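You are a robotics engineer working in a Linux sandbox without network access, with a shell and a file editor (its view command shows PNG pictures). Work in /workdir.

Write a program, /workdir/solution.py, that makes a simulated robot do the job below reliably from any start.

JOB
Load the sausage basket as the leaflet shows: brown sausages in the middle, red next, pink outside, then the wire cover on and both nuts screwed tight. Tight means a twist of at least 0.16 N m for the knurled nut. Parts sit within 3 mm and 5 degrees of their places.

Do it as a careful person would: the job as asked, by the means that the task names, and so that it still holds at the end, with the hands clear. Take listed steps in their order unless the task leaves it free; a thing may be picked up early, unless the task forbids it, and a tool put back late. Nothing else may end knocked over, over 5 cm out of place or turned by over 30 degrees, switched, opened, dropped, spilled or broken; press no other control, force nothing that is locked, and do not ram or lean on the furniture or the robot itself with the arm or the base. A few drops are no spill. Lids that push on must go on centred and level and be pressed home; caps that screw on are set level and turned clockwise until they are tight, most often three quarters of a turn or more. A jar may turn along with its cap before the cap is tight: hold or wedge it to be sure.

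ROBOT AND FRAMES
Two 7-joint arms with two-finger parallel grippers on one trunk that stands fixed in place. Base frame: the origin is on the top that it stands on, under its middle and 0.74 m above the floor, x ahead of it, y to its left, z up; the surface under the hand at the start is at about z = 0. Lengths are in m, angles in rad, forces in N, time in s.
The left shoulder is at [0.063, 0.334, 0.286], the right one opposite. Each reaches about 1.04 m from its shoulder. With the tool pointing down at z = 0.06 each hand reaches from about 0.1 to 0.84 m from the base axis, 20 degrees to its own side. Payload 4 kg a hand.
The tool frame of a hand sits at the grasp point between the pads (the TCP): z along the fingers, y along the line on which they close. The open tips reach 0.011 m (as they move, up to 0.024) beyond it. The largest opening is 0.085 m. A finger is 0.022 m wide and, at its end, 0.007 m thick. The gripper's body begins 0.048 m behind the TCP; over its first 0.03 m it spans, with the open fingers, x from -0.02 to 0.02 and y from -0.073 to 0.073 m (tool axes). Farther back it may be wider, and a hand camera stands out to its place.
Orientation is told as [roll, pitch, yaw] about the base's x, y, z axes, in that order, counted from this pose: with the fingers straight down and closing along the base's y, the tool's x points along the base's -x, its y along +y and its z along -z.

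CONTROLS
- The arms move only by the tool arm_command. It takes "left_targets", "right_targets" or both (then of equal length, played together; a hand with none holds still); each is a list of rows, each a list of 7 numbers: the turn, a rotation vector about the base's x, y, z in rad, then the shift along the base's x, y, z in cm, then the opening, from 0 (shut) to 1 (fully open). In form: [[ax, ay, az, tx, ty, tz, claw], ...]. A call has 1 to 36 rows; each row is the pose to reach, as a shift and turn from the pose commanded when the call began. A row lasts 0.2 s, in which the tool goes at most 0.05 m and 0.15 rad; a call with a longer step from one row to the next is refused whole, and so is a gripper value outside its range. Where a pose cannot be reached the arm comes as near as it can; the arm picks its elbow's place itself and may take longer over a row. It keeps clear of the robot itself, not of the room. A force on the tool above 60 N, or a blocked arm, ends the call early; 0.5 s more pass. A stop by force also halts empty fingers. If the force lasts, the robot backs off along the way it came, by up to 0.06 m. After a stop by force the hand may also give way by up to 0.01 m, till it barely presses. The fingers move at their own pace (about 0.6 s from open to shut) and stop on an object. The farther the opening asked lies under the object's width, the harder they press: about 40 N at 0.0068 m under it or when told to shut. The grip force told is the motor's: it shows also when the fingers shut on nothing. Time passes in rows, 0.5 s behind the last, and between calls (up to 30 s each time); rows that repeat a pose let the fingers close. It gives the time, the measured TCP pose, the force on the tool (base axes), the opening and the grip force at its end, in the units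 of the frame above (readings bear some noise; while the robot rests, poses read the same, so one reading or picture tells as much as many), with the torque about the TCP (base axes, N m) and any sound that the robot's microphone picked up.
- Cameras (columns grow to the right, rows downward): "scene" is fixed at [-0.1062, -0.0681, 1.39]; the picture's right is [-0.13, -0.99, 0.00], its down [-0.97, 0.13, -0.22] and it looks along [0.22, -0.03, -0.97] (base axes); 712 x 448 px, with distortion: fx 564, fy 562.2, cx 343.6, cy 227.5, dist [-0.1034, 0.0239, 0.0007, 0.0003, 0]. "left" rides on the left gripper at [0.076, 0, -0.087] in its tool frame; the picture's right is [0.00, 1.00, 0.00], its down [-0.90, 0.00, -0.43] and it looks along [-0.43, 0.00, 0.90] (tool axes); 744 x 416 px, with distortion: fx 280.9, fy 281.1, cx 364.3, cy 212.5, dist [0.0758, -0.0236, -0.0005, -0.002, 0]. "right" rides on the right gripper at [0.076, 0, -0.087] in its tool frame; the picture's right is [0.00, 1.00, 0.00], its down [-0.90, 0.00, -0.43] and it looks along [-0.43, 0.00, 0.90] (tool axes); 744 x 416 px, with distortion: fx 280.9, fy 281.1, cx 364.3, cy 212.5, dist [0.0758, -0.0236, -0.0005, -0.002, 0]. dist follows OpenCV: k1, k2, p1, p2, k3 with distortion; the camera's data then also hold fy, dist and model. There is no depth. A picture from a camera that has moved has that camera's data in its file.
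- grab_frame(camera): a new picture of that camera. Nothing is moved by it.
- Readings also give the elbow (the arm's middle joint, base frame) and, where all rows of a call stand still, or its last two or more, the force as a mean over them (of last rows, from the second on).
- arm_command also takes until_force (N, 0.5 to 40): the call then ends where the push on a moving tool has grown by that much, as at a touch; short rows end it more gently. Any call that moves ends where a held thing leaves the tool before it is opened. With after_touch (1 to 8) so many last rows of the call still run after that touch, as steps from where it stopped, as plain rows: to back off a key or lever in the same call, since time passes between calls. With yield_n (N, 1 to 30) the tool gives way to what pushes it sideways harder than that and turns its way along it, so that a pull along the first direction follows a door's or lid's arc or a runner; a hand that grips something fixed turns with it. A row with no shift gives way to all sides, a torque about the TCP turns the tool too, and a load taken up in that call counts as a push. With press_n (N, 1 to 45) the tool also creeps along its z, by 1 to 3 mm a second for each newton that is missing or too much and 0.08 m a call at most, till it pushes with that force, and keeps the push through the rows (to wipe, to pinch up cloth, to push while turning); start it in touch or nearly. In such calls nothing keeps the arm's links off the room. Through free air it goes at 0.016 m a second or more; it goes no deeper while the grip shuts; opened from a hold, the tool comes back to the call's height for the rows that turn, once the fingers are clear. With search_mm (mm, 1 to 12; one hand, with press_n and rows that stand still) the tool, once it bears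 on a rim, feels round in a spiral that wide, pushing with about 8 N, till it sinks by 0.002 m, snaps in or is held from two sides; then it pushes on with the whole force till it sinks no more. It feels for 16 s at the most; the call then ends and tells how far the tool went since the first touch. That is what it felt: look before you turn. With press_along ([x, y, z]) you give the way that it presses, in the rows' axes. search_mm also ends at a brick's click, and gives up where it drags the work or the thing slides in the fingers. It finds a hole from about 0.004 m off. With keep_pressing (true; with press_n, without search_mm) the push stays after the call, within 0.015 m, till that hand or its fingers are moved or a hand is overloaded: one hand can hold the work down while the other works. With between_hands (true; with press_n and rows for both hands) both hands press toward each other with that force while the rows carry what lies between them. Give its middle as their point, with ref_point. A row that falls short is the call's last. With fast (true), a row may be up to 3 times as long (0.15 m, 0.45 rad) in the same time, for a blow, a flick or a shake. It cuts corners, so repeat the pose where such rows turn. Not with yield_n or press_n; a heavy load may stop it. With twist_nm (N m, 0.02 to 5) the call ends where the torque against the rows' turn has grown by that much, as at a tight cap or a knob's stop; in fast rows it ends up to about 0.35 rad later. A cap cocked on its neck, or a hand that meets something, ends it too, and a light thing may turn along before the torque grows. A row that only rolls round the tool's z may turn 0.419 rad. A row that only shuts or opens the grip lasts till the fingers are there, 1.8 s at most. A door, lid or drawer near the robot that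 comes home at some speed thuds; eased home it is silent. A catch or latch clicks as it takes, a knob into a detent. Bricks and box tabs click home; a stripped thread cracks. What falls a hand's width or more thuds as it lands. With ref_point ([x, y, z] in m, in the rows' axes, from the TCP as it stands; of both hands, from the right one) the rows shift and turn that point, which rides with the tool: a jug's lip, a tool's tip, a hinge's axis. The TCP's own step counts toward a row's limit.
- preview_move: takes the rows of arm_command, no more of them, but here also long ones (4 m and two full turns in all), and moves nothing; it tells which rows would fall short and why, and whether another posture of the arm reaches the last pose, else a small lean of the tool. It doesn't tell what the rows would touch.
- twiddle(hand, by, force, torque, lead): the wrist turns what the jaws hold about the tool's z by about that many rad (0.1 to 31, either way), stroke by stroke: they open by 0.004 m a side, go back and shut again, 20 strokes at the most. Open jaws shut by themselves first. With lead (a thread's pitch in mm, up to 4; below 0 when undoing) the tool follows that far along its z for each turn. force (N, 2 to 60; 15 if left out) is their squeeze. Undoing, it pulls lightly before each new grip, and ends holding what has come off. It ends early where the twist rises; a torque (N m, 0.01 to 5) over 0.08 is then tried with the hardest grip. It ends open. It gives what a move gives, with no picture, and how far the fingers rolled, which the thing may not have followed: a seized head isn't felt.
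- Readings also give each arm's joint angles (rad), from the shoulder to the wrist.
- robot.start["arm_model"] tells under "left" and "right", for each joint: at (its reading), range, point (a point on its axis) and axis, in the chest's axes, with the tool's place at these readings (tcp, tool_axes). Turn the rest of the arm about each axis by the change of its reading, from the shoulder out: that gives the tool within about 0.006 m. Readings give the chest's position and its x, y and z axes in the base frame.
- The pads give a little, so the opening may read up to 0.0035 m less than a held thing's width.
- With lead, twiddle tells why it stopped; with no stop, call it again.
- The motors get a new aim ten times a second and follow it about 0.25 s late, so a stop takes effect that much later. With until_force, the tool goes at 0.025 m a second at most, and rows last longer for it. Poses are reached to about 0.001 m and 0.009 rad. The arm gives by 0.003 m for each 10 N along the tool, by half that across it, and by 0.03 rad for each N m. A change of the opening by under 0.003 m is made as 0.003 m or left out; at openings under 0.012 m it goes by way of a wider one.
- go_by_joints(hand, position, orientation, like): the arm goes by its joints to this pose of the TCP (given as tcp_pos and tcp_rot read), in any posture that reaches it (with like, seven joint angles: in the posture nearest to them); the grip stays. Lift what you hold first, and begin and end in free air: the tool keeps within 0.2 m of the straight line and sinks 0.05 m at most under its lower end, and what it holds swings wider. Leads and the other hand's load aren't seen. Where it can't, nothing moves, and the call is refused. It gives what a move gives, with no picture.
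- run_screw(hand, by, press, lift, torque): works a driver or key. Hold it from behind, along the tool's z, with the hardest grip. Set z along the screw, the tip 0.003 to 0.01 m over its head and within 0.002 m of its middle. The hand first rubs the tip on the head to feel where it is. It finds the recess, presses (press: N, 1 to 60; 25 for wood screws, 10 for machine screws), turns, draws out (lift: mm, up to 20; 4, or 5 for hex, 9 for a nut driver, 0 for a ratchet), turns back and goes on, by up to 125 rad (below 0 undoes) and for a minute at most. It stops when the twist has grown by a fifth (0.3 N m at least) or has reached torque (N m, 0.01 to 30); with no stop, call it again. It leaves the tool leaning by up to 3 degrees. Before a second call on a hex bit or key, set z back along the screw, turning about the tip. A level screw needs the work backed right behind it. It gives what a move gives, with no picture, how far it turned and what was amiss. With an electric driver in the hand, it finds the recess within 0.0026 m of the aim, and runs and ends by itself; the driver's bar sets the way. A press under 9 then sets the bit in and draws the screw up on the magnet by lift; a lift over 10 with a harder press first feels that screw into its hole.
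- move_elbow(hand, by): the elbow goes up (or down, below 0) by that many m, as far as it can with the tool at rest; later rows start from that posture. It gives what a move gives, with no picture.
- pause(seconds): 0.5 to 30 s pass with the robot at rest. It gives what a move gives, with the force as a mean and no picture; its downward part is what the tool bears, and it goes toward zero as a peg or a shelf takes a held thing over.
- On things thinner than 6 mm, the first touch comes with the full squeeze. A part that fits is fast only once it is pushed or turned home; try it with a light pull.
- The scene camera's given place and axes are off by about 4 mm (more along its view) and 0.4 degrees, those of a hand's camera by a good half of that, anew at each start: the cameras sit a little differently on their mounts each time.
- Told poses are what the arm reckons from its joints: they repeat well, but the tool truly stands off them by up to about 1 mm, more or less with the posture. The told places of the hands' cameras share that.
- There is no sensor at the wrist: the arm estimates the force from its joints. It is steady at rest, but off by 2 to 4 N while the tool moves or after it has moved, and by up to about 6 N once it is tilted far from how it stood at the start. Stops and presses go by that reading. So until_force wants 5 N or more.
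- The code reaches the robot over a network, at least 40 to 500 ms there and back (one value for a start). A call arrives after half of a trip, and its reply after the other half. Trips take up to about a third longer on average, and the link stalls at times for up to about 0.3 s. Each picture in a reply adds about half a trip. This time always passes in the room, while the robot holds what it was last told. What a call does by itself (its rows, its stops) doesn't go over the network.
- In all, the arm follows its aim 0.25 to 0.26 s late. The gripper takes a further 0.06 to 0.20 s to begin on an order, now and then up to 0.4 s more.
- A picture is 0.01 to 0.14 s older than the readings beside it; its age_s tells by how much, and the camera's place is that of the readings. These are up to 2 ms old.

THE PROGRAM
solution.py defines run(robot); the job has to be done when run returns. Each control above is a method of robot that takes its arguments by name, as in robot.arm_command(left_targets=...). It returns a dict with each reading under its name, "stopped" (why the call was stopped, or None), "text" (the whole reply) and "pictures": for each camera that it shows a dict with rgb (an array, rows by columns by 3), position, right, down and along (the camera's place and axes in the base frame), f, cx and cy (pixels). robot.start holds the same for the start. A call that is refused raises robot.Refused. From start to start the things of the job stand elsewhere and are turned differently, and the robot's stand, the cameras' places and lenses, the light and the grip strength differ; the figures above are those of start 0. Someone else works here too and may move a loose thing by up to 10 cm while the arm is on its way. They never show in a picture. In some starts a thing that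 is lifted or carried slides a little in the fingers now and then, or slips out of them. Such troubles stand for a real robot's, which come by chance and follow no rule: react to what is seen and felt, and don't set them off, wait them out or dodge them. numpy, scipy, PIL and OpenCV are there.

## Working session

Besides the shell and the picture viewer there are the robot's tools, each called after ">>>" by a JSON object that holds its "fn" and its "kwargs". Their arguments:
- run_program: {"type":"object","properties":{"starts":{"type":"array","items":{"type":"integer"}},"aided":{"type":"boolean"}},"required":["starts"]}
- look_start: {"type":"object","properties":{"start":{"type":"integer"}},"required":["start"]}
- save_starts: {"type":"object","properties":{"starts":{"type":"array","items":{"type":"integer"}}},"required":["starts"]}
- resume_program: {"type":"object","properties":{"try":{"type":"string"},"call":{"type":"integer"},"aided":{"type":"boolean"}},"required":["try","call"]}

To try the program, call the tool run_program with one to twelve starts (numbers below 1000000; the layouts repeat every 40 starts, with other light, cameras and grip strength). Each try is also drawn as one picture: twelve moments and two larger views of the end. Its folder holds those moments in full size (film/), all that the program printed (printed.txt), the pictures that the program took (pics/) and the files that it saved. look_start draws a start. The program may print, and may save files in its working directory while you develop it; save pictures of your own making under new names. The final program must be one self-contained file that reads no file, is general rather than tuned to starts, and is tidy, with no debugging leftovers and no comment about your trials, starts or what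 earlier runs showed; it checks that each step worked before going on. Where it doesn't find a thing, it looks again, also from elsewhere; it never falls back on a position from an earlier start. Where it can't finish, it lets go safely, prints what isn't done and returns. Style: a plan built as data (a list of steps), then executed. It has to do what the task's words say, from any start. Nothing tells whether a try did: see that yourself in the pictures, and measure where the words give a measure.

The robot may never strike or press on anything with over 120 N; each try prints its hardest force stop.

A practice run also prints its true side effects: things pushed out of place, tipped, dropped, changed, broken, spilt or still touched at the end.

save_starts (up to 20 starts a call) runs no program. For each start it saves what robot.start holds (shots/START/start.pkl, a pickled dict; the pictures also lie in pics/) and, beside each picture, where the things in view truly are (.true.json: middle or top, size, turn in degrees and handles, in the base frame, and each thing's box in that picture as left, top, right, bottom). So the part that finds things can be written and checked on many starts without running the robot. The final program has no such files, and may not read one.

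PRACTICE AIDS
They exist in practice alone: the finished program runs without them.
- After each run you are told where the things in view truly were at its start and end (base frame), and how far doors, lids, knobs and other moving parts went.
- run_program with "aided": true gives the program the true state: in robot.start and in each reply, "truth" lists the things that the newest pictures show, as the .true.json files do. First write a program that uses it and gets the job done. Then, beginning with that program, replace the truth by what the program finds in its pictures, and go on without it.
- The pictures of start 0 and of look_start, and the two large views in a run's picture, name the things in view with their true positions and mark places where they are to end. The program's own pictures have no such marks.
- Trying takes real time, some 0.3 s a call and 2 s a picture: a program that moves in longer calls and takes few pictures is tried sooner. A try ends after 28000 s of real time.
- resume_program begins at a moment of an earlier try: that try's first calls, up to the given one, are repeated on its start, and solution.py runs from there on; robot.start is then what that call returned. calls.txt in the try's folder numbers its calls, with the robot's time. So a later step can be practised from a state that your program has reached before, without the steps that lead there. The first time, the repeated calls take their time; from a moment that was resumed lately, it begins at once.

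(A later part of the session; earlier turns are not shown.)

```bash
cd /workdir; cat src/e_table.py src/f_body.py
```

```text
# ---------------------------------------------------------------- finding things

def unsupported(view, spots, on_board, blinds):
    """How ill the ground at some spots agrees with being a board, or else the bare table."""
    spots = spots * (1, 1, 0) + BOARD / 2 * Z
    blue = view.sample(view.materials["table"], view.project(spots))[view.sees(spots, blinds)]
    return np.mean(blue if on_board else 1 - blue) if len(blue) > 1 else 0


def odd_sausage(view, frame, blinds):
    """A sausage's low end needs bare table, a raised middle a board."""
    low = SAUSAGE_HALF * X * (1 if frame[2, 0] < 0 else -1)
    raised = carry(frame, low)[2] > SAUSAGE_RADIUS + BOARD / 2
    return 0.1 * unsupported(view, carry(frame, np.outer((0.017, -0.017), Y) + (0 if raised else low)), raised, blinds)


def odd_nut(view, frame, blinds):
    """The bore is dark in the face that shows. A nut's top is plain; upside down it shows the hub's ring."""
    place, upright, up = frame[:3, 3], frame[2, 2] > 0.9, unit(view.eye - frame[:3, 3]) @ frame[:3, 2]
    odd = 0.2 * unsupported(view, circle(place, 0.021, count=8)[:, 0], place[2] > NUT_HALF + 0.8 * BOARD, blinds)
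    bore, *beside = view.light(carry(frame, np.outer((0, 0.0052, -0.0052), Y) + np.sign(up) * NUT_HALF * Z))
    odd += 0.15 * (ramp(np.mean(beside) - bore, 0.3, 0.05) if abs(up) > 0.15 else 0.6)
    face = [circle((NUT_HALF if upright else NUT_WAIST) * Z, radius)[:, 0] for radius in np.linspace(0.0055, 0.009, 8)]
    face = carry(frame, np.stack(face, 1))
    face = face[view.sees(face, blinds).all(1)]
    if abs(frame[2, 2]) > 0.9 and len(face) > 10 and norm(place - view.eye) < 0.45:
        ring = ramp(np.median(np.ptp(view.light(face), axis=1)), 0.07, 0.17)
        odd += 0.25 * (ring if upright else 1 - ring)
    return odd + 0.04 * (not upright)


@dataclass
class Looks:
    """How one kind of thing shows in pictures."""
    outline: object
    material: str
    spread: tuple       # how far it is looked for: three shifts and three turns
    planes: tuple       # the heights at which a new one is sought; all but the first only at the basket
    turns: int          # at how many headings
    sides: tuple        # how far inside and outside of its outline the material is compared
    share: float        # how much of a new one must be in sight
    proof: float        # and how well that must agree
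    count: int = 1
    rests: tuple = ((0, 0),)    # how it can lie on the table or a board: (height, lean)
    seats: tuple = ()           # and how in the basket
    oddness: object = None      # what else in a picture speaks against a way to lie


NUT_LIES = ((NUT_HALF, 0), (NUT_RADIUS, np.pi / 2), (NUT_HALF, np.pi), (0.0102, 0.72))
SAUSAGE_LIES = ((SAUSAGE_RADIUS, 0), (SAUSAGE_RADIUS + BOARD, 0), (0.0173, 0.14), (0.0173, -0.14))
LOOKS = {kind: Looks(sausage_outline, kind, (0.01, 0.01, 0.006, 1e-4, 0.1, 0.15), (0.016, 0.04), 24, (0.005, 0.005),
                     0.8, 0.66, 2, SAUSAGE_LIES, ((SLOT_Z, 0),), odd_sausage) for kind in SAUSAGES}
LOOKS["nut"] = Looks(nut_outline, "brass", (0.01, 0.01, 0.005, 0.1, 0.1, 0.3), (0.01, 0.052, 0.03), 1, (0.003, 0.004),
                     0.7, 0.7, 2, tuple((z + under, lean) for under in (0, BOARD) for z, lean in NUT_LIES),
                     ((STARTED_NUT_Z, 0), (TIGHT_NUT_Z, 0)), odd_nut)
LOOKS["cover"] = Looks(cover_outline, "pale", (0.008, 0.008, 0.008, 0.05, 0.05, 0.05), (0.0, STUD_SHOULDER, 0.02), 90,
                       (0.001, 0.005), 0.6, 0.66, seats=((STUD_SHOULDER, 0),))
LOOKS["basket"] = Looks(basket_outline, "dark", (0.01, 0.01, 0.001, 0.005, 0.005, 0.05), (0.0,), 60, (0.003, 0.009), 0.5, 0.57)
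LEAFLET = Looks(leaflet_outline, "pale", (0.02, 0.02, 0.002, 0.003, 0.003, 0.05), (0.0,), 90, (0.01, 0.01), 0.4, 0.45)
CELL, FINE = 0.01, 0.0025
POOR, FAIR, GOOD = 0.33, 0.42, 0.85     # agreements at which a known thing is given up, kept, and beyond question


def laid(view, frame, height, yaw=0.0, lean=0.0):
    """The frame at a height that shows at the same place in the picture."""
    sight = frame[:3, 3] - view.eye
    return lying(*(view.eye + sight * (height - view.eye[2]) / sight[2]), heading(frame) + yaw, lean)


def refit(view, looks, frame, blinds, doubt=None, in_basket=False):
    """The best match near a frame. One picture tells depth poorly, so lying still or at rest goes before other poses."""
    def fit(start, spread, reach):
        tip = turn(1, leaning(start))
        found = match(view, lambda eye: looks.outline(eye @ tip) @ tip.T, looks.material, start @ pose(axes=tip.T),
                      np.minimum(looks.spread, spread), blinds, reach)
        return replace(found, frame=found.frame @ pose(axes=tip))

    def merit(found):
        odd = looks.oddness(view, found.frame, blinds) if looks.oddness and not in_basket else 0
        return found.agreement - odd - 0.2 * abs(found.frame[2, 0]) * (looks.material != "brass")

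    free = fit(frame, 1, looks.spread[0])
    if not free.share:
        return free
    slack = 0.0005 + 0.003 * norm(frame[:3, 3] - view.eye)
    options = [(merit(free) - (0.07 if in_basket else 0.15), free)]
    if doubt:
        doubt = max(doubt, 0.001) + slack / 2
        still = fit(frame, (doubt, doubt, slack / 2, 0.005, 0.005, doubt / 0.15), 0.004)
        options.append((merit(still), replace(still, doubt=free.doubt)))
    for height, lean in looks.seats if in_basket else looks.rests:
        fallen = abs(np.sin(lean)) > 0.5
        if abs(height - free.frame[2, 3]) > 0.015 or fallen and max(option[0] for option in options) > GOOD:
            continue
        for yaw in np.arange(8 if fallen else 1) * np.pi / 4:
            spread = (1, 1, slack, 0.005, 0.005 + 0.04 * (0 < abs(lean) < 0.5), 1)
            rest = fit(laid(view, free.frame, height, yaw, lean), spread, 0.006 if fallen else 0.003)
            tipped = bool(doubt) and abs(rest.frame[2, 2] - frame[2, 2]) > 0.2
            options.append((merit(rest) - 0.01 - 2 * abs(height - frame[2, 3]) - 0.08 * tipped, rest))
    return max(options, key=lambda option: option[0])[1]


def refit_held(view, looks, frame, blinds):
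    """The best match of a thing between the fingers, where it can only slide along the pads and swing."""
    def fit(start, slide, swing):
        spread = np.minimum(looks.spread, (slide, 0.0005, slide, 0.004, swing, 0.004))
        return match(view, looks.outline, looks.material, start, spread, blinds, 4 * slide)

    options = [(fit(frame, 0.0008, 0.004), 0), (fit(frame, 0.002, 0.004), 0.03), (fit(frame, 0.002, 0.15), 0.08)]
    options += [(fit(shifted(frame, -drop * Z), 0.0012, 0.004), 0.05) for drop in (0.004, 0.008, 0.012)]
    if max(found.agreement for found, _ in options) < FAIR:
        options += [(fit(moved(frame, (x, 0, z, 0, swing, 0)), 0.003, 0.15), 0.15)
                    for x, z, swing in itertools.product((-0.024, -0.008, 0.008, 0.024), (0, -0.01), (0, 0.25, -0.25))]
    return max(options, key=lambda option: option[0].agreement - option[1])[0]


def likely_frames(view, looks, cells, open_to_view, height, most):
    """The frames at which the picture, laid flat over the table's cells, fits a thing's outline best."""
    line = looks.outline(5 * Z)
    line = line[line[:, 0, 2] < 0.04]
    fine = grid(*(np.arange(cells[0, 0, i], cells[-1, -1, i], FINE) for i in (0, 1)), height + np.median(line[:, 0, 2]))
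    picture = np.minimum(np.atleast_3d(view.sample(view.materials[looks.material], view.project(fine)))[..., 0], 1)
    picture = cv2.GaussianBlur(picture * cv2.resize(open_to_view.astype(np.float32), picture.shape[::-1]), (0, 0), 0.7)
    half = int((norm(line[:, 0]).max() + looks.sides[1]) / FINE) + 2
    yaws, scores = np.linspace(-np.pi / 2, np.pi / 2, looks.turns, endpoint=False), []
    for yaw in yaws:
        kernel = np.zeros((2 * half + 1,) * 2, np.float32)
        for side, weight in ((-looks.sides[0], 1), (looks.sides[1], -1)):
            spots = (line[:, 0] + side * unit(line[:, 2] * (1, 1, 0))) @ turn(2, yaw).T
            np.add.at(kernel, tuple(np.rint(spots[:, :2] / FINE).astype(int).T + half), weight / len(line))
        scores.append(cv2.filter2D(picture, -1, kernel, borderType=cv2.BORDER_CONSTANT))
    best, which = np.max(scores, 0), np.argmax(scores, 0)
    peaks = np.argwhere((best == ndimage.maximum_filter(best, 13)) & (best > max(0.12, 0.5 * best.max() * (looks.count == 1))))
    return [lying(*fine[i, j, :2], height, yaws[which[i, j]]) for i, j in sorted(peaks, key=lambda p: -best[tuple(p)])[:most]]


def sausage_colour(view, frame, blinds):
    """Red shows best on the side toward the camera; pink and brown differ in how light their top is."""
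    eye, tones = carry(inverse(frame), view.eye), []
    for part in (1, 1 / 3):
        angles = part * np.arctan2(eye[1], eye[2]) + np.linspace(-0.5, 0.5, 7)
        spots = grid(np.linspace(-0.04, 0.04, 15), SAUSAGE_RADIUS * np.sin(angles), SAUSAGE_RADIUS * np.cos(angles))
        spots = carry(frame, spots[view.sees(carry(frame, spots), blinds)])
        if len(spots) < 50:
            return None
        tones.append(view.sample(view.tones, view.project(spots)))
    side, top = tones
    if np.percentile(side[:, 0], 65) > 0.47:
        return "red"
    return "pink" if np.percentile(top[:, 2] - top[:, 0], 70) > 0.12 else "brown"


def table_edge(view):
    """Where the table ends on the right, next to the fence."""
    ys = np.arange(-1.2, -0.3, 0.005)
    blue = view.sample(view.materials["table"], view.project(grid(np.arange(-0.05, 0.7, 0.01), ys, 0.0)))
    return ys[ndimage.correlate1d(blue.mean(0), [-1] * 10 + [0] + [1] * 10).argmax()]


class Table:
    """What is known of the table and the things on it."""

    def __init__(self, scene):
        self.edge, self.things = table_edge(scene), []
        self.leaflet = Thing("leaflet", None, doubt=0.02)
        self.cells = grid(np.arange(-0.06, 0.68, CELL), self.edge + np.arange(0, 0.88, CELL), 0.0)
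        self.bare = np.zeros(self.cells.shape[:2], bool)
        self.interest = np.zeros(self.bare.shape)     # how much each cell is worth a look
        self.middle = np.array([0.25, self.edge + 0.36, 0])
        self.wonder(self.middle, 0.4)

    @property
    def basket(self):
        return next((thing for thing in self.things if thing.kind == "basket"), None)

    def of(self, kind):
        return [thing for thing in self.things if thing.kind == kind and not thing.lost]

    def missing(self):
        return [kind for kind in ("basket", "cover", *SAUSAGES, "nut") if len(self.of(kind)) < LOOKS[kind].count]

    def tall(self):
        return tall_things(self.edge, self.leaflet.frame)

    def solids(self, but=None):
        return [solid for thing in self.things if thing is not but for solid in thing.solids()]

    def blinds(self, thing, but=()):
        """What the things hide of one of them."""
        others = [solid for other in self.things if other not in (thing, *but) and not other.lost for solid in other.blinds()]
        return others + (thing.blinds()[:1] if thing.kind == "cover" else [])

    def in_basket(self, thing):
        basket = self.basket
        return thing.kind != "basket" and bool(basket) and (abs(carry(inverse(basket.frame), thing.place)) < (0.14, 0.05, 0.07)).all()

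    def riders(self):
        """The things in and on the basket."""
        return [thing for thing in self.things if self.in_basket(thing) and not thing.held]

    def pinned(self):
        """The things that are held in the basket by others."""
        riders = self.riders()
        kinds = SAUSAGES * any(thing.kind == "cover" for thing in riders) + ("cover",) * any(thing.turned for thing in riders)
        return [thing for thing in riders if thing.kind in kinds]

    def wonder(self, place, radius):
        """Makes the cells round a place, and less so all others, worth a look."""
        self.interest = np.maximum(self.interest, 0.03 + ramp(norm((self.cells - place)[..., :2]), radius + 0.05, radius))

    def lose(self, thing):
        """Forgets where a thing is; the basket is kept, for what lies in it."""
        thing.lost = True
        self.wonder(thing.place, 0.12)
        self.things = [other for other in self.things if not other.lost or other.kind == "basket"]

    def update(self, view, blinds, inspection=False):
        """Takes in a picture of a hand's camera: follows the known things, and seeks the missing ones.

        What is placed already goes with the basket, and is only judged anew at an inspection.
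        """
        open_to_view = self.chart(view, blinds, 0.62)
        blinds = blinds + self.tall()
        for thing in self.things:
            thing.seen = False
        for kinds in (("basket",), ("cover",), (*SAUSAGES, "nut")):
            for thing in [thing for kind in kinds for thing in self.of(kind) if not thing.held and (inspection or not thing.placed)]:
                if thing not in self.pinned() and not (thing in self.riders() and self.basket.lost):
                    self.follow(view, thing, blinds)
            for kind in kinds:
                self.seek(view, kind, open_to_view, blinds)
        self.interest[open_to_view & (norm(self.cells - view.eye) < 0.5) & ~view.dazzled(self.cells)] *= 0.1

    def overlook(self, scene, blinds):
        """Seeks missing sausages in the scene camera's picture, which is first lined up with the basket."""
        blinds = blinds + self.tall()
        for basket in self.of("basket"):
            found = refit(scene, LOOKS["basket"], basket.frame, blinds + self.blinds(basket))
            if found.agreement > FAIR and found.share > 0.3:
                scene.frame = shifted(scene.frame, basket.place - found.frame[:3, 3])
        for kind in SAUSAGES:
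            self.seek(scene, kind, scene.sees(self.cells + 0.015 * Z, blinds), blinds)

    def chart(self, view, blinds, farthest):
        """Finds the leaflet and notes where the table is bare; gives the cells that are open to view."""
        near = (norm(self.cells - view.eye) < farthest) & (unit(view.eye - self.cells)[..., 2] > 0.45)
        open_to_view, leaflet = near & view.sees(self.cells + 0.015 * Z, blinds), self.leaflet
        starts = [leaflet.frame] if leaflet.frame is not None else [
            start for start in likely_frames(view, LEAFLET, self.cells, open_to_view, 0.0, 12)
            if start[0, 0] > 0.9 and start[0, 3] > 0.38 and start[1, 3] < self.edge + 0.65]
        for found in sorted((refit(view, LEAFLET, start, blinds) for start in starts), key=lambda found: -found.agreement):
            if found.agreement > LEAFLET.proof and found.share > LEAFLET.share and found.doubt < leaflet.doubt:
                leaflet.frame, leaflet.doubt = found.frame, found.doubt
                break
        open_to_view &= view.sees(self.cells + 0.015 * Z, self.tall())
        clear = open_to_view & view.sees(self.cells, blinds + self.solids(), 0.005)
        self.bare[clear] = view.sample(view.materials["table"], view.project(self.cells))[clear] > 0.4
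        return open_to_view

    def follow(self, view, thing, blinds):
        """Corrects a known thing's frame, or gives it up if it is plainly not there."""
        looks, blinds = LOOKS[thing.kind], blinds + self.blinds(thing)
        found = refit(view, looks, thing.frame, blinds, thing.doubt, self.in_basket(thing))
        thing.dazzled = view.dazzled(circle(thing.place, 0.022)[:, 0], looks.material).mean() > 0.15
        steepness, shift = unit(view.eye - thing.place)[2], norm(found.frame[:3, 3] - thing.place)
        plain = found.share > 0.6 * looks.share and found.doubt < 0.004 and steepness > 0.4
        if found.agreement > FAIR and found.share > 0.1 and shift < 0.003 + 2 * thing.doubt * plain \
                or found.agreement > looks.proof and plain:
            thing.seen = found.doubt < 0.004
            if found.doubt < 2 * max(thing.doubt, 0.001) or shift > 3 * found.doubt:
                self.settle(thing, found)
            if thing.kind in SAUSAGES and plain and not thing.placed and steepness > 0.6:
                thing.colours += (sausage_colour(view, thing.frame, blinds),)
                thing.kind = max((thing.kind, *SAUSAGES), key=thing.colours.count)
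        elif plain and (found.agreement < POOR or shift > 0.003 + 2 * thing.doubt) and not (thing.turned or thing.dazzled):
            self.lose(thing)

    def settle(self, thing, found):
        """Gives a thing a new frame; what lies in the basket goes along with it."""
        for rider in self.riders() if thing is self.basket else ():
            rider.frame = found.frame @ inverse(thing.frame) @ rider.frame
        thing.frame, thing.doubt, thing.seen, thing.lost = found.frame, found.doubt, True, False

    def seek(self, view, kind, open_to_view, blinds):
        """Adds the things of a kind that the picture shows and that are not yet known."""
        looks = LOOKS[kind]
        for height in looks.planes:
            if kind not in self.missing() or not open_to_view.any() or height > looks.planes[0] and not self.riders():
                return
            for start in likely_frames(view, looks, self.cells, open_to_view, height, 5 * looks.count ** 2):
                if (kind in self.missing() and not self.taken(view, kind, start)
                        and (height == looks.planes[0] or norm(start[:3, 3] - self.basket.place) < 0.16)):
                    self.admit(view, Thing(kind, start), blinds)

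    def taken(self, view, kind, frame):
        """Whether what shows at a frame is a thing that is known already."""
        others = [solid for thing in self.things if thing.kind != "basket" for solid in thing.blinds()[:1]]
        return LOOKS[kind].count > 1 and struck(view.eye, frame[None, :3, 3], others, beyond=0.06)[0]

    def admit(self, view, thing, blinds):
        """Takes a thing for real if its outline and its colour are borne out."""
        looks, old = LOOKS[thing.kind], self.basket if thing.kind == "basket" else None
        riders = self.riders() if old else []
        if old and abs(wrap(heading(thing.frame) - heading(old.frame))) > np.pi / 2:
            thing.frame = thing.frame @ lying(0, 0, 0, np.pi)
        blinds = blinds + self.blinds(thing, riders)
        blinds += [solid for rider in riders for solid in Thing(rider.kind, thing.frame @ inverse(old.frame) @ rider.frame).blinds()]
        found = refit(view, looks, thing.frame, blinds, None, self.in_basket(thing))
        if found.agreement > POOR:
            found = refit(view, looks, laid(view, found.frame, thing.place[2]), blinds, None, self.in_basket(thing))
        if (found.agreement < looks.proof or found.share < looks.share * (0.6 if riders else 1) or found.doubt > 0.005 * max(view.eye[2], 1)
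                or self.taken(view, thing.kind, found.frame)
                or thing.kind in SAUSAGES and sausage_colour(view, found.frame, blinds) != thing.kind):
            return
        self.settle(old or thing, found)
        self.things += [] if old else [thing]
        if thing.kind == "nut" and self.in_basket(thing):
            on_stud = norm(abs(carry(inverse(self.basket.frame), thing.place)[:2]) - (STUD_X, 0)) < 0.004
            thing.turned = START_TURN if on_stud else None
        for other in self.of("brown") if thing.kind == "cover" else ():
            if not other.held and other not in self.riders() and distance(other.place, thing.solids()[1:]) < 0.02:
                self.lose(other)    # that was the cover's wooden handle

    def free_spots(self, thing, lie):
        """Goals on bare table with room round them, the nearest to the basket first."""
        random, room = np.random.default_rng(0), ndimage.distance_transform_edt(np.pad(self.bare, 1))[1:-1, 1:-1] * CELL
        balls = np.array(GRIPS[thing.kind].outline, float)[:, :3]
        solids, spots = self.solids(thing) + TRUNK + self.tall(), []
        for cell in random.permutation(self.cells[room > 0.03])[:1500]:
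            frame = lying(*cell[:2], lie[0], random.uniform(0, 2 * np.pi), lie[1])
            points = carry(frame, np.vstack([balls, balls * (1, 0, 1)]))
            under = ndimage.map_coordinates(room, ((points - self.cells[0, 0]) / CELL).T[:2], order=1)
            if under.min() > 0.03 and cell[1] < self.edge + 0.7 and distance(points, solids).min() > 0.03:
                spots.append(Goal(frame))
        return sorted(spots, key=lambda spot: norm(spot.frame[:3, 3] - self.basket.place - 0.1 * X))[:200:5]

# ---------------------------------------------------------------- moving

class Body:
    """The robot's controls, in terms of poses."""

    def __init__(self, robot):
        self.robot, self.reply = robot, robot.start
        self.aims = {hand: self.tool(hand) for hand in HANDS}     # the poses last commanded
        self.asked = dict.fromkeys(HANDS, FULL_OPENING)
        self.random = np.random.default_rng(0)

    def joints(self, hand):
        return np.array(self.reply[hand + "_joint angles"])

    def tool(self, hand):
        return pose(self.reply[hand + "_tcp_pos"], Rotation.from_euler("xyz", self.reply[hand + "_tcp_rot"]).as_matrix() @ DOWN)

    def opening(self, hand):
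        return self.reply[hand + "_opening"]

    def upward_force(self, hand):
        return self.reply[hand + "_ft_force"][2]

    def solids(self):
        return TRUNK + [solid for hand in HANDS for solid in ARMS[hand].solids(self.joints(hand))]

    def call(self, control, **arguments):
        """Runs a control and tells why it was stopped, if it was."""
        try:
            self.reply = getattr(self.robot, control)(**arguments)
        except self.robot.Refused as refusal:
            raise Trouble(f"{control} was refused: {refusal}") from None
        return self.reply["stopped"]

    def travel(self, hand, goal, space):
        """Goes to a posture by short joint moves along a clear route."""
        arm, here = ARMS[hand], self.joints(hand)
        for via in space.route(here, goal, self.random):
            for joints in np.linspace(here, via, int(abs(via - here)[:6].max() / 0.9) + 2)[1:]:
                tool = arm.tool(joints)
                stop = self.call("go_by_joints", hand=hand, position=tool[:3, 3].tolist(), like=joints.tolist(),
                                 orientation=Rotation.from_matrix(tool[:3, :3] @ DOWN).as_euler("xyz").tolist())
                self.aims[hand] = self.tool(hand) if stop else tool
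                if stop or norm(arm.balls(self.joints(hand))[0] - arm.balls(joints)[0]).max() > 0.03:
                    raise Trouble(stop or "the arm came to another posture")
            here = via

    def follow(self, hand, tools, opening=None, **options):
        """Sets the fingers, then goes through the poses, one a row; tells why it was stopped, if it was."""
        here = self.aims[hand]
        if opening not in (None, self.asked[hand]):
            self.asked[hand], tools = opening, [here, *tools]
        if not tools:
            return None
        rows = [[*Rotation.from_matrix(tool[:3, :3] @ here[:3, :3].T).as_rotvec().tolist(),
                 *(100 * (tool[:3, 3] - here[:3, 3])).tolist(), float(self.asked[hand] / FULL_OPENING)] for tool in tools]
        stop = self.call("arm_command", **{hand + "_targets": rows}, **options)
        self.aims[hand] = self.tool(hand) if stop else tools[-1]
        return stop

    def line(self, hand, tool, step):
        """Poses from the one last commanded to the tool pose, at most a step apart."""
        here = self.aims[hand]
        spin, shift = Rotation.from_matrix(tool[:3, :3] @ here[:3, :3].T).as_rotvec(), tool[:3, 3] - here[:3, 3]
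        count = int(max(norm(shift) / step, norm(spin) / 0.1)) + 1
        return [pose(here[:3, 3] + shift * f, Rotation.from_rotvec(spin * f).as_matrix() @ here[:3, :3])
                for f in np.linspace(0, 1, count + 1)[1:]]

    def move(self, hand, tool, step=0.02):
        """Goes straight through free air, and corrects if the pose reads wrong."""
        for within in (0.0012, 0.0018, 0.003):
            stop = self.follow(hand, self.line(hand, tool, step) + [tool])
            if stop:
                raise Trouble(stop)
            if norm(self.tool(hand)[:3, 3] - tool[:3, 3]) < within:
                return
            self.aims[hand] = self.tool(hand)
        raise Trouble("the hand did not come to its pose")

    def lower(self, hand, tool, force):
        """Goes slowly down to the pose or to a touch; tells how far above the pose the hand is.

        The force reading wavers, so a stop far above the pose is only believed the second time.
        """
        for _ in range(2):
            stop = self.follow(hand, self.line(hand, tool, 0.003), until_force=force)
            short = self.tool(hand)[2, 3] - tool[2, 3]
            if stop:
                self.aims[hand] = shifted(tool, short * Z)
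            if not stop or short < 0.0035:
                break
        return short

    def fingers(self, hand, opening):
        self.follow(hand, [], opening)
```

```bash
cd /workdir; sed -n 1,290p src/g_job.py
```

```text
# ---------------------------------------------------------------- the job

SWEEPS = (3.0, 2.0, 1.4, 1.0, 0.6)      # strokes at a nut, as far as the room allows
RUN_DOWN, MOST_TURN = 6.2 * 2 * np.pi, 8 * 2 * np.pi
TIGHT_TWIST = 0.2
NUDGES = 0.0011 * np.array([(0, 0, 0), (1, 0, 0), (-1, 0, 0), (0, 1, 0), (0, -1, 0), (2, 0, 0), (-2, 0, 0)])
LEEWAYS = (0.0013, 0.0018, 0.002)       # how far from its seat a thing may seem, in the mean of one, two or more looks
STATIONS = ((0.38, HANDS), (0.38, HANDS), (None, ()), (0.3, ["left"]), (None, ()), (0.3, ["right"]), (None, ()),
            (0.38, HANDS), (0.22, HANDS))
MOST_TRIES = 15


@dataclass
class Hold:
    hand: str
    thing: Thing
    in_hand: np.ndarray     # the thing's frame in the tool frame


class Job:
    def __init__(self, robot):
        self.robot, self.body, self.hold = robot, Body(robot), None
        self.mounts, self.random = dict.fromkeys(HANDS), np.random.default_rng(0)
        self.step, self.tries, self.done = None, Counter(), False
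        self.tried = []     # the tool poses aimed at since a thing last went into its seat
        scene = View(robot.start["pictures"]["scene"])
        self.table = Table(scene)
        self.rests = rest_postures(self.table.edge)
        for hand in HANDS:
            self.look(hand, robot.start)
        if self.table.leaflet.frame is None:
            self.table.chart(scene, self.body.solids(), 2.0)

    # ---- looking

    def look(self, hand, reply=None, inspection=False):
        """Takes in a picture of a hand's camera: where the things are, and how the held one sits in the fingers."""
        body, hold = self.body, self.hold
        picture = (reply or self.robot.grab_frame(camera=hand))["pictures"][hand]
        tool, opening = body.tool(hand), body.opening(hand)
        if self.mounts[hand] is None and not hold:
            self.mounts[hand] = true_mount(picture, tool, opening)
        view = View(picture, None if self.mounts[hand] is None else tool @ self.mounts[hand])
        blinds = own_blinds(hand, body.joints(hand), tool, opening, body.joints(other_hand(hand)))
        if hold:
            handle = Thing("cover", tool @ hold.in_hand).blinds()[:1] if hold.thing.kind == "cover" else []
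            found = refit_held(view, LOOKS[hold.thing.kind], tool @ hold.in_hand, blinds + handle)
            if found.agreement > POOR:
                hold.in_hand = inverse(tool) @ found.frame
            hold.thing.frame = tool @ hold.in_hand
        self.table.update(view, blinds, inspection)

    def vantage(self, points, weights, height, hands=HANDS):
        """Takes a hand to where its camera, about that high, shows the most of some weighted points."""
        body, hold, picture = self.body, self.hold, self.robot.start["pictures"]["left"]
        weights, views, ways = weights / weights.sum(), [], []
        lens = inverse(Body(self.robot).tool("left")) @ Camera(picture).frame

        def gain(tool, blinds):
            camera = Camera(picture, tool @ lens)
            return weights @ (camera.sees(points, blinds + self.table.tall(), 0.01) & (norm(points - camera.eye) < 1.3 * height))

        for aim in self.random.choice(points, 300, p=weights):
            axes = turn(2, self.random.uniform(0, 2 * np.pi)) @ turn(1, self.random.uniform(-0.2, 0.6)) @ DOWN
            sight = axes @ unit(Z - 0.2 * X)
            tool = pose(aim + sight * height / sight[2] - axes @ lens[:3, 3], axes)
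            views.append((gain(tool, TRUNK + [box(tool, (-0.011, -0.06, -0.08), (0.011, 0.06, 0.015))]), tool))
        for (seen, tool), hand in itertools.product(sorted(views, key=lambda view: -view[0]), [hold.hand] if hold else hands):
            if sum(way[1] == hand for way in ways) < 8 and seen > max([way[0] for way in ways] + [0]):
                space = self.space(hand, body.opening(hand), self.load(hand))
                found = min(space.hand_gap(tool), tool[2, 3] - 0.1) > 0.035 and space.posture([tool])
                if found and found[0] < 1.5:
                    rest = self.rests[other_hand(hand)]
                    effort = norm(found[1] - body.joints(hand)) + norm(rest - body.joints(other_hand(hand)))
                    seen = min(seen, gain(tool, own_blinds(hand, found[1], tool, body.opening(hand), rest)))
                    ways.append((seen - 0.05 * found[0] - 0.02 * effort, hand, found[1]))
        if not ways:
            raise Trouble("no place to look from")
        _, hand, joints = max(ways, key=lambda way: way[0])
        self.travel(hand, joints)
        return hand

    def survey(self, kinds):
        """Looks from one station after another till all things of these kinds are found."""
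        table = self.table
        for station in STATIONS:
            if set(kinds) & set(table.missing()):
                attempt(self.look_from, *station)
        if set(kinds) & set(table.missing()):
            table.wonder(table.middle, 0.4)
            raise Trouble("not found: " + ", ".join(table.missing()))

    def look_from(self, height, hands):
        """Looks with one of the hands at what is least known of the table; without hands, with the scene camera."""
        table, body = self.table, self.body
        if hands:
            cells = table.cells[::2, ::2].reshape(-1, 3) + 0.015 * Z
            weights = table.interest[::2, ::2].ravel() * (distance(cells, table.tall() + TRUNK) > 0.015)
            self.look(self.vantage(cells, weights + 1e-9, height, hands))
        elif set(table.missing()) & set(SAUSAGES):
            table.overlook(View(self.robot.grab_frame(camera="scene")["pictures"]["scene"]), body.solids())

    def inspect(self, plan):
        """Looks at the basket from above, and notes what lies in its seat."""
        points = carry(self.table.basket.frame, grid(np.linspace(-0.14, 0.14, 9), np.linspace(-0.06, 0.06, 5), 0.03)).reshape(-1, 3)
        self.look(self.vantage(points, np.ones(len(points)), 0.29), inspection=True)
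        for step in plan if self.table.basket.seen else ():
            for thing in [thing for thing in self.table.of(step.kind) if thing.seen and step.check is sits]:
                offsets = tuple((thing.place - goal.frame[:3, 3])[:2] for goal in self.seats(step) if lies_at(thing, goal))
                thing.offsets = offsets and thing.offsets + offsets
                leeway = LEEWAYS[:len(thing.offsets)]
                thing.placed = bool(offsets) and (thing.placed or norm(np.mean(thing.offsets, 0)) < leeway[-1])

    # ---- moving

    def load(self, hand):
        hold = self.hold
        return GRIPS[hold.thing.kind].load(hold.in_hand) if hold and hold.hand == hand else ()

    def space(self, hand, opening, load=()):
        """The room for planning a hand's work, with the other arm at rest."""
        return Space(hand, self.table.tall(), self.rests[other_hand(hand)], opening, load)

    def travel(self, hand, joints):
        """Takes one hand to a posture, after the other has gone to rest."""
        body = self.body
        for who, goal in ((other_hand(hand), self.rests[other_hand(hand)]), (hand, joints)):
            if abs(body.joints(who) - goal).max() > (0.02 if who == hand else 0.15):
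                space = Space(who, self.table.tall(), body.joints(other_hand(who)), body.opening(who), self.load(who))
                body.travel(who, goal, space)
        if self.hold:
            self.check_hold()

    def rise(self):
        """Brings both hands up from among the things."""
        body = self.body
        for hand in HANDS:
            if body.tool(hand)[2, 3] < 0.115:
                near = shifted(body.tool(hand), 0.025 * Z)
                back = max(0.125 - near[2, 3], 0) / near[2, 2] * near[:3, 2]
                body.follow(hand, body.line(hand, near, 0.01))
                body.follow(hand, body.line(hand, shifted(near, back), 0.02))

    # ---- choosing

    def toll(self, tool, need_of_view=1):
        """What a tool pose costs for its tilt, and for each time that it was tried in vain."""
        return tilt_cost(tool, need_of_view) + sum(not apart(tool, old) for old in self.tried)

    def way_to_take(self, hand, things, grip, tool, bound, sweep=0.0):
        fallen, fingers = things[0].fallen, hand_balls(grip.ready)
        fingers[:, :3] = carry(tool, fingers[:, :3])
        variants = variants_of(grip.yaws, grip.rolls, fingers, grip.floor)
        if grip.rough and fallen:
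            variants = [(cost, pose(axes=things[0].frame[:3, :3].T) @ variant) for cost, variant in variants]
        shutting = [hand_balls(opening) for opening in np.arange(grip.ready, grip.release, -0.012)[1:]]
        targets = [(thing, thing.frame, self.table.solids(thing)) for thing in things]
        return easiest_reach(self.space(hand, grip.ready, shutting), targets, tool, variants, self.body.joints(hand),
                             lambda tool: self.toll(tool, 3 if fallen else 1), bound, sweep)

    def way_to_put(self, hand, thing, goals, tool, bound=np.inf):
        grip, small, on_basket = GRIPS[thing.kind], self.table.solids(thing), bool(goals[0].base)
        return easiest_reach(self.space(hand, grip.release), [(goal, goal.frame, small) for goal in goals], tool,
                             variants_of(grip.yaws, grip.rolls[:3 if on_basket else 1]), self.body.joints(hand),
                             self.toll, bound, START_TURN if thing.kind == "nut" and on_basket else 0.0)

    def transfer(self, things, goals, bound=np.inf, grip=None):
        """The easiest hand and way to take one of the things so that it can be put at one of the goals."""
        grip, best = grip or GRIPS[things[0].kind], None
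        lean = leaning(things[0].frame) if things[0].fallen and not grip.rough else 0
        pitches = dict.fromkeys(pitch + side * lean for pitch in PITCHES for side in (1, -1))
        for shift, pitch, hand in itertools.product(grip.shifts, pitches, HANDS):
            cost, tool = 30 * abs(shift), grip.tool(pitch, shift)
            take = self.way_to_take(hand, things, grip, tool, bound - cost)
            put = take and self.way_to_put(hand, things[0], goals, tool, bound - cost - take.cost)
            if put:
                best, bound = (hand, take), cost + take.cost + put.cost
        return best

    def way_to_work(self, thing, grip, sweeps=(0.0,)):
        """The easiest hand and way to work at a thing where it lies, with the most room to turn."""
        bound, best = np.inf, None
        for sweep, pitch, hand in itertools.product(sweeps, PITCHES, HANDS):
            cost = 0.75 * abs(pitch) + (sweep and 2 / sweep)
            reach = self.way_to_take(hand, [thing], grip, grip.tool(pitch), bound - cost, sweep)
            if reach:
                bound, best = cost + reach.cost, (hand, reach)
        if not best:
            raise Trouble(f"no hand gets at the {thing.kind}")
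        return best

    # ---- handling

    def come_to(self, hand, reach):
        """Brings the open fingers down round a thing, looking twice on the way; gives the approach."""
        thing, kind, body = reach.target, reach.target.kind, self.body
        planned = reach.tool_at(thing.frame)
        self.tried.append(planned)
        body.fingers(hand, reach.opening)
        self.travel(hand, reach.joints)
        for afar in (True, False):
            self.look(hand)
            if afar and not (thing.seen or thing.turned or thing.dazzled):
                self.table.lose(thing)
            tools = approach(reach.tool_at(thing.frame))
            if thing.lost or thing.kind != kind or apart(tools[2], planned):
                raise Trouble(f"the {kind} is not where it was")
            body.move(hand, tools[1])
        short = body.lower(hand, tools[2], 8)
        if short > 0.005:
            thing.hemmed = kind in SAUSAGES
            if not (thing.seen or thing.turned):
                self.table.lose(thing)
            raise Trouble(f"something is in the fingers' way at the {kind}")
        if short > 0.0011:      # the tips may bear on a board, which they would drag along as they shut
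            body.follow(hand, [shifted(tools[2], (short + 0.001) * Z)])
        return tools

    def take(self, hand, reach):
        thing, body = reach.target, self.body
        tools = self.come_to(hand, reach)
        body.fingers(hand, GRIPS[thing.kind].squeeze)
        in_hand = inverse(body.tool(hand)) @ thing.frame @ pose(axes=reach.variant[:3, :3])
        in_hand[1, 3] = 0
        self.hold, thing.held, thing.placed, thing.offsets = Hold(hand, thing, in_hand), True, False, ()
        self.check_hold(np.inf if thing.fallen else 0.002)
        body.move(hand, tools[1], step=0.01)
        body.move(hand, tools[0])

    def check_hold(self, leeway=np.inf):
        """The fingers must be stopped by something, and within the leeway of the held thing's width."""
        hold, grip = self.hold, GRIPS[self.hold.thing.kind]
        opening = self.body.opening(hold.hand)
        if opening < max(grip.squeeze + 0.0008, 0.005) or abs(opening - grip.width) > leeway:
            self.table.lose(self.unhand())
            self.body.fingers(hold.hand, grip.ready)
            raise Trouble(f"the {hold.thing.kind} is not in the fingers")

    def unhand(self):
        """Notes that the held thing stays where the hand has it."""
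        thing, frame = self.hold.thing, self.body.tool(self.hold.hand) @ self.hold.in_hand
        thing.frame = lying(*frame[:3, 3], heading(frame), np.round(leaning(frame) / (np.pi / 2)) * np.pi / 2)
        thing.doubt, thing.held, self.hold = 0.003, False, None
        return thing

    def bring(self, goals):
        """Carries the held thing to just above the easiest of the goals; gives its Reach, or None if there is none."""
        hold, body = self.hold, self.body
        for _ in range(3):
            reach = self.way_to_put(hold.hand, hold.thing, goals, inverse(hold.in_hand))
            if not reach:
                return None
            planned = reach.tool_at(reach.target.frame)
            self.travel(hold.hand, reach.joints)
            if not apart(self.aim(reach), planned):
                self.tried.append(planned)
                body.move(hold.hand, approach(reach.tool_at(reach.target.frame))[1])
                return reach
        raise Trouble("the goal keeps changing")

    def aim(self, reach):
        """Looks, and gives the tool pose that puts the held thing at its goal."""
        self.check_hold()
        base, known = reach.target.base, list(self.table.things)
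        self.look(self.hold.hand)
        if base.lost if base else known != self.table.things:
            raise Trouble("things at the goal are not where they were")
        reach.tool = inverse(self.hold.in_hand)
        return reach.tool_at(reach.target.frame)

    def let_go(self):
        hand = self.hold.hand
        self.withdraw(hand, GRIPS[self.unhand().kind])

    def withdraw(self, hand, grip):
        body = self.body
        body.fingers(hand, grip.release)
        tools = approach(body.aims[hand])
        body.move(hand, tools[1], step=0.01)
        body.fingers(hand, grip.ready)
        body.move(hand, tools[0])

    def spots_for(self, thing):
        """Free spots for each way in which a thing may be laid down, the most upright first."""
        lies = NUT_LIES[:3] if thing.kind == "nut" else LOOKS[thing.kind].rests[:1]
        return filter(None, (self.table.free_spots(thing, lie) for lie in lies))

    def set_down(self, spots=None):
```

```bash
cd /workdir; sed -n 291,560p src/g_job.py; cat src/dev_truth.py src/dev_log.py
```

```text
        """Puts the held thing on a free spot of the table."""
        hand, thing = self.hold.hand, self.hold.thing
        if not spots:
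            attempt(self.survey, LOOKS)
            if not self.hold:
                raise Trouble(f"the {thing.kind} is gone from the fingers")
        reach = next(filter(None, map(self.bring, [spots] if spots else self.spots_for(thing))), None)
        if not reach:
            raise Trouble(f"no free spot for the {thing.kind}")
        self.body.lower(hand, shifted(reach.tool_at(reach.target.frame), -0.002 * Z), 6)
        self.let_go()
        self.look(hand)

    def fit(self, reach):
        """Lowers the held thing into its seat, aiming anew until it goes home."""
        hold, body = self.hold, self.body
        for nudge in NUDGES:
            tool = shifted(self.aim(reach), (reach.target.frame @ reach.variant)[:3, :3] @ nudge)
            if apart(approach(tool)[1], body.tool(hold.hand)):
                raise Trouble("the goal has changed")
            body.move(hold.hand, shifted(tool, 0.02 * Z))
            short = body.lower(hold.hand, shifted(tool, -0.002 * Z), 6) - 0.002
            self.check_hold()
            if short < 0.004 and (hold.thing.kind != "nut" or self.start_thread()):
                return True
            body.move(hold.hand, approach(tool)[1], step=0.005)
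        return False

    def start_thread(self):
        """Turns the nut a little on the stud, and tries with a light pull whether the thread has caught."""
        hand, body = self.hold.hand, self.body
        start, force = body.aims[hand], body.upward_force(hand)
        centre = (start @ self.hold.in_hand)[:3, 3]
        end = screwed(start, centre, START_TURN)
        body.follow(hand, stroke(shifted(start, -0.001 * Z), centre, 0, START_TURN))
        body.follow(hand, body.line(hand, shifted(end, 0.004 * Z), 0.002))
        pulls = force - body.upward_force(hand), STIFFNESS * (body.aims[hand] - body.tool(hand))[2, 3]
        if np.mean(pulls) > 4.5:
            self.hold.thing.turned = START_TURN
            body.follow(hand, [end])
            return True
        body.follow(hand, stroke(shifted(start, 0.004 * Z), centre, START_TURN, 0))
        return False

    # ---- the steps

    def seats(self, step):
        return [Goal(seat, self.table.basket) for seat in step.seats]

    def open_seats(self, step):
        return [goal for goal in self.seats(step) if not any(step.check(t, goal) for t in self.table.of(step.kind))]

    def loose(self, step):
        return [t for t in self.table.of(step.kind) if not any(step.check(t, goal) for goal in self.seats(step))]

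    def put_on(self, step):
        """Fills one of the step's open seats; what lies astray in the basket or has fallen over is seen to first."""
        table, goals = self.table, self.open_seats(step)
        strays = [thing for thing in table.riders() if not (thing.placed or thing.turned or thing in table.pinned())]
        if self.hold and (self.hold.thing.kind != step.kind or strays):
            return self.set_down()
        if not self.hold:
            things = (strays + [thing for thing in self.loose(step) if thing.fallen or thing.hemmed])[:1] or self.loose(step)
            if things[0].hemmed:
                return self.roll_clear(things[0])
            goals = goals if things[0].kind == step.kind else []
            way = goals and not things[0].fallen and self.transfer(things, goals)
            if not way:
                return self.relay(things, goals)
            self.take(*way)
        reach = self.bring(goals)
        if reach and self.fit(reach):
            self.tried = []
            self.let_go()
        else:
            self.set_down()

    def relay(self, things, goals):
        """Moves a thing to a free spot, as upright as one grip allows, and best to one from which the goals are in reach."""
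        kind = things[0].kind
        attempt(self.survey, LOOKS)
        grips = [GRIPS[kind], *ROUGH_GRIPS.get(kind, ())]
        for bound, grip, spots in itertools.product((5, np.inf), grips, self.spots_for(things[0])):
            way = self.transfer(things, spots, bound, grip)
            if not way:
                continue
            for spot in spots if goals else ():
                better = self.transfer([Thing(kind, spot.frame)], goals, 3) and self.transfer(things, [spot], bound, grip)
                if better:
                    way, spots = better, [spot]
                    break
            self.take(*way)
            return self.set_down(spots)
        things[0].hemmed = kind in SAUSAGES
        raise Trouble(f"no hand gets at the {kind}")

    def roll_clear(self, sausage):
        """Rolls a sausage under the tips of the shut fingers toward its freer side."""
        body, solids = self.body, self.table.solids(sausage) + self.table.tall() + TRUNK
        sausage.hemmed = False
        hand, reach = self.way_to_work(sausage, TIPS_OVER_SAUSAGE)
        body.lower(hand, shifted(self.come_to(hand, reach)[2], -0.015 * Z), 5)
        start = shifted(body.aims[hand], -0.002 * Z)
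        spine = carry(sausage.frame, np.outer((-SAUSAGE_HALF, 0, SAUSAGE_HALF), X))
        way = max(np.outer((0.025, -0.025), sausage.frame[:3, 1]), key=lambda way: distance(spine + way, solids).min())
        body.follow(hand, [start])
        body.follow(hand, body.line(hand, shifted(start, way), 0.004))
        sausage.frame, sausage.doubt = shifted(sausage.frame, way / 2), 0.01
        self.withdraw(hand, TIPS_OVER_SAUSAGE)

    def tighten(self, step):
        """Screws one of the nuts tight."""
        nut, grip = self.loose(step)[0], GRIPS["nut"]
        hand, reach = self.way_to_work(nut, grip, SWEEPS)
        start = self.come_to(hand, reach)[2]
        try:
            self.screw_down(hand, nut, start, reach.sweep)
        finally:
            self.withdraw(hand, grip)

    def screw_down(self, hand, nut, start, sweep):
        """Runs the nut down, feels twice in a row for the twist, and ends with a stroke in which the fingers slip."""
        body, grip, angle, stops = self.body, GRIPS["nut"], 0.0, 0
        space = self.space(hand, grip.release)
        while not nut.tight:
            if angle:
                body.follow(hand, stroke(start, nut.place, angle, 0), grip.release)
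            body.fingers(hand, grip.squeeze)
            if abs(body.opening(hand) - grip.width) > 0.002:
                self.table.lose(nut)
                raise Trouble("the nut is not on its stud")
            if nut.turned > MOST_TURN or space.link_gap(body.joints(hand)) < 0.005:
                raise Trouble("the nut did not come tight")
            running, feeling = nut.turned < RUN_DOWN, nut.turned >= RUN_DOWN and stops < 2
            angle = min(sweep, max(RUN_DOWN - nut.turned, 0.5) if running else 1.0)
            stop = body.follow(hand, stroke(start, nut.place, 0, angle), **{"twist_nm": TIGHT_TWIST} if feeling else {})
            if stop and not feeling:
                raise Trouble(stop)
            if stop:
                angle = wrap(heading(start) - heading(body.tool(hand)))
            if running:
                sunk = -NUT_LEAD * angle / (2 * np.pi) * Z
                start, nut.frame = shifted(start, sunk), shifted(nut.frame, sunk)
            nut.turned, nut.tight, stops = nut.turned + max(angle, 0.1), stops == 2, stops + 1 if stop else 0

    # ---- the whole

    def next_step(self, plan):
        """The first step that is not done, or None. What seems to lie askew in the basket is looked at again."""
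        self.survey(["basket"])
        for _ in () if self.hold else LEEWAYS:
            self.survey([step.kind for step in self.undone(plan)[:1]])
            self.inspect(plan)
            if self.table.basket.seen and all(thing.placed or thing.turned for thing in self.table.riders()):
                break
        steps = self.undone(plan)[:1]
        self.survey(["basket"] + [step.kind for step in steps if not self.hold])
        return steps[0] if steps else None

    def advance(self, plan):
        """Makes one try at the first step that is not done."""
        self.step = self.next_step(plan)
        self.done = self.step is None
        if self.step:
            self.step.action(self, self.step)

    def undone(self, plan):
        return [step for step in plan if not self.table.of("basket") or self.open_seats(step)]

    def recover(self):
        """After a trouble: keeps what is well held, lets go of all else, and brings the hands up."""
        if self.hold and self.hold.thing.turned:
            attempt(self.let_go)
        if self.hold:
            attempt(self.check_hold)
        for hand in () if self.hold else HANDS:
            self.body.fingers(hand, max(self.body.asked[hand], GRIPS["nut"].release))
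        self.rise()

    def finish(self):
        """Lays down what is still held, and takes both arms to rest."""
        if self.hold:
            self.set_down()
        for hand in HANDS:
            self.travel(hand, self.rests[hand])


def own_blinds(hand, joints, tool, opening, other_joints):
    """What the robot itself hides from a hand's camera."""
    return finger_blinds(tool, opening) + TRUNK + ARMS[hand].solids(joints)[:2] + ARMS[other_hand(hand)].solids(other_joints)


def stroke(tool, centre, first, last):
    """The poses of a clockwise turn about a nut, between two angles."""
    return [screwed(tool, centre, a) for a in np.linspace(first, last, int(abs(last - first) / 0.135) + 2)[1:]]


def apart(a, b):
    """Whether two poses differ so much that a way planned for one does not serve for the other."""
    return norm(a[:3, 3] - b[:3, 3]) > 0.018 or abs(a[:3, :3] - b[:3, :3]).max() > 0.25


def lies_at(thing, goal):
    off = inverse(goal.frame) @ thing.frame
    return norm(off[:2, 3]) < 0.004 and abs(off[2, 3]) < 0.004 and norm(off[1:3, 0]) < 0.07


def sits(thing, goal):
    return thing.placed and lies_at(thing, goal)


def is_started(nut, goal):
    return nut.turned is not None and norm((nut.place - goal.frame[:3, 3])[:2]) < 0.02


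def is_tight(nut, goal):
    return is_started(nut, goal) and nut.tight


@dataclass(eq=False)
class Step:
    name: str
    kind: str
    seats: list     # frames on the basket
    action: object
    check: object


def slots(x):
    return [lying(side * x, 0, SLOT_Z, np.pi / 2) for side in (1, -1)]


STUDS = [lying(side * STUD_X, 0, STARTED_NUT_Z, 0) for side in (1, -1)]
PLAN = [
    Step("brown sausages in the middle", "brown", slots(0.019), Job.put_on, sits),
    Step("red sausages next to them", "red", slots(0.057), Job.put_on, sits),
    Step("pink sausages outside", "pink", slots(0.095), Job.put_on, sits),
    Step("wire cover on the studs", "cover", [lying(0, 0, STUD_SHOULDER, 0)], Job.put_on, sits),
    Step("nuts started on the studs", "nut", STUDS, Job.put_on, is_started),
    Step("nuts screwed tight", "nut", STUDS, Job.tighten, is_tight),
]


def attempt(action, *arguments):
    """Tells whether the action went through without a trouble."""
    try:
        action(*arguments)
    except Trouble as trouble:
        print(trouble)
        return False
    return True


def run(robot):
    job = Job(robot)
    attempt(job.survey, LOOKS)
    while not job.done and job.tries[job.step] < MOST_TRIES:
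        if not attempt(job.advance, PLAN):
            attempt(job.recover)
        job.tries[job.step] += 1
    attempt(job.finish)
    for step in job.undone(PLAN):
        print("Not done:", step.name)

KIND={'beef sausage':'brown','chorizo sausage':'red','pork sausage':'pink','knurled nut':'nut','wire cover':'cover','sausage basket':'basket'}
def to_things(T):
    out=[];leaf=[]
    for t in T:
        k=KIND.get(t['name']); c=t['centre']; a=np.radians(t['yaw'])
        if t['name']=='leaflet': leaf.append(lying(c[0],c[1],0,a+np.pi/2)@lying(-0.095,0,0,0))
        if not k: continue
        if k in('cover','basket'): f=lying(c[0],c[1],c[2]-t['size'][2]/2,a)
        elif k=='nut': f=lying(*c,0)
        else: f=lying(*c,a+np.pi/2)
        th=Thing(k,f); th.tilt=t['tilt']; out.append(th)
    return out,leaf

import pickle,time,builtins
np.set_printoptions(precision=1,suppress=True,linewidth=220)
def LOG(*a):
    open('log.txt','a').write(' '.join(str(round(float(x),4) if isinstance(x,(float,np.floating)) else x) for x in a)+'\n')
def print(*a):
    LOG('PRINT',*a); builtins.print(f"[{_S['job'].body.reply['time']:.0f}s]" if _S.get('job') else '',*a)
_S=dict(n=0,truth=[],rec=[])
class _Robot:
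    def __init__(s,r):
        if len(r.start.get('pictures',{}))<3:
            st=dict(r.pause(seconds=0.5)); fr=[r.grab_frame(camera=c) for c in ('left','right','scene')]; st['pictures']={c:p for f in fr for c,p in f['pictures'].items()}; st['truth']=fr[2].get('truth',[]); r.start=st
        s.r=r; s.start=r.start; s.Refused=r.Refused; _S['truth']=r.start.get('truth',[]); _S['rec'].append(('start',None,{k:v for k,v in r.start.items()}))
    def __getattr__(s,name):
        def f(**k):
            try: rep=getattr(s.r,name)(**k)
            except s.Refused as e: _S['rec'].append((name,k,str(e))); raise
            keep=dict(rep)
            if name=='grab_frame':
                _S['truth']=rep.get('truth',[]); _S['n']+=1
            else: keep.pop('pictures',None); keep.pop('truth',None)
            _S['rec'].append((name,k,keep)); 
            if rep.get('stopped'): LOG('   stop',name,rep['stopped'][:70])
            return rep
        return f
def _err(t,truth):
    c=[u for u in truth if u.kind==t.kind or u.kind in SAUSAGES and t.kind in SAUSAGES]
    u=min(c,key=lambda u:norm(u.place-t.place),default=None)
    if u is None or norm(u.place-t.place)>0.03: return f'{t.kind}?'
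    e=(t.place-u.place)*1000; a=np.degrees(wrap(heading(t.frame)-heading(u.frame),np.pi))
    return f"{t.kind[:2]}{'*' if t.held else ''}{'' if u.kind==t.kind else '!='+u.kind}({e[0]:.1f},{e[1]:.1f},{e[2]:.1f}"+('' if t.kind=='nut' else f',{a:.1f}°')+')'
def _wrap(cls,name,after=None,before=None):
    f=getattr(cls,name)
    def g(self,*a,**k):
        if before: before(self,*a,**k)
        r=f(self,*a,**k)
        if after: after(self,r,*a,**k)
        return r
    setattr(cls,name,g)
def _look(job,r,hand,reply=None,inspection=False):
    _S['job']=job; truth=to_things(_S['truth'])[0]; eye=job.body.tool(hand)[:3,3]
    near=[t for t in job.table.things if t.seen and (t.kind in('basket','cover') or norm(t.place-eye)<0.2 and norm((t.place-eye)[:2])<0.07) or t.held]
    LOG(f"  look{_S['n']} {hand[0]} t{job.body.reply['time']:.0f} z{eye[2]:.2f} miss{job.table.missing()}",*([_err(t,truth) for t in near] if truth else [t.kind[:2] for t in near]))
    if truth and job.hold:
        u=min(truth,key=lambda u:norm(u.place-job.hold.thing.place)); _S['ih']=carry(inverse(job.body.tool(hand)),u.place)*1000
        if norm(_S['ih']-_S['ih0'])>2.2: LOG('  SLID',_S['ih']-_S['ih0'],'tilt',u.tilt)
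_wrap(Job,'look',_look)
_wrap(Table,'lose',before=lambda T,t:LOG('  LOSE',t.kind,t.place*1000))
_wrap(Job,'take',lambda j,r,hand,reach:LOG('take',hand,reach.target.kind,'open',j.body.opening(hand),'F',j.body.reply[hand+'_grip_force'],'cost',round(reach.cost,1),'pitch',round(-reach.tool[0,2],2)))
_wrap(Job,'take',lambda j,r,hand,reach:_S.update(ih0=j.hold.in_hand[:3,3]*1000))
_wrap(Job,'relay',before=lambda j,things,goals:print('relay',things[0].kind))
_wrap(Job,'roll_clear',before=lambda j,t:print('roll',t.kind,(t.place*1000).round()))
_wrap(Job,'set_down',before=lambda j,*a:print('set_down',j.hold.thing.kind))
_wrap(Body,'lower',lambda b,r,hand,tool,force:LOG('  lower short',round(r*1000,1)))
_wrap(Job,'start_thread',lambda j,r:LOG('  thread',r))
def _insp(j,r,plan):
    B=j.table.basket; LOG('inspect',*[f"{t.kind[:2]}{carry(inverse(B.frame),t.place)*1000}" +'P'*int(t.placed) for t in j.table.riders() if t not in j.table.pinned()])
_wrap(Job,'inspect',_insp)
_rh=refit_held
def refit_held(view,looks,frame,blinds):
    m=_rh(view,looks,frame,blinds); d=inverse(frame)@m.frame; LOG('  held a',round(m.agreement,2),'s',round(m.share,2),d[:3,3]*1000,round(np.degrees(d[0,2]),1)); return m
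_wd=Job.withdraw
_wrap(Job,'withdraw',before=lambda j,hand,grip:LOG('withdraw',[(round(t.turned/6.283,2),t.tight) for t in j.table.of('nut') if t.turned]))
_run=run
def run(robot):
    t0=time.process_time()
    try: _run(_Robot(robot))
    finally:
        pickle.dump(_S['rec'],open('rec.pkl','wb')); print('looks',_S['n'],'cpu',round(time.process_time()-t0))
```

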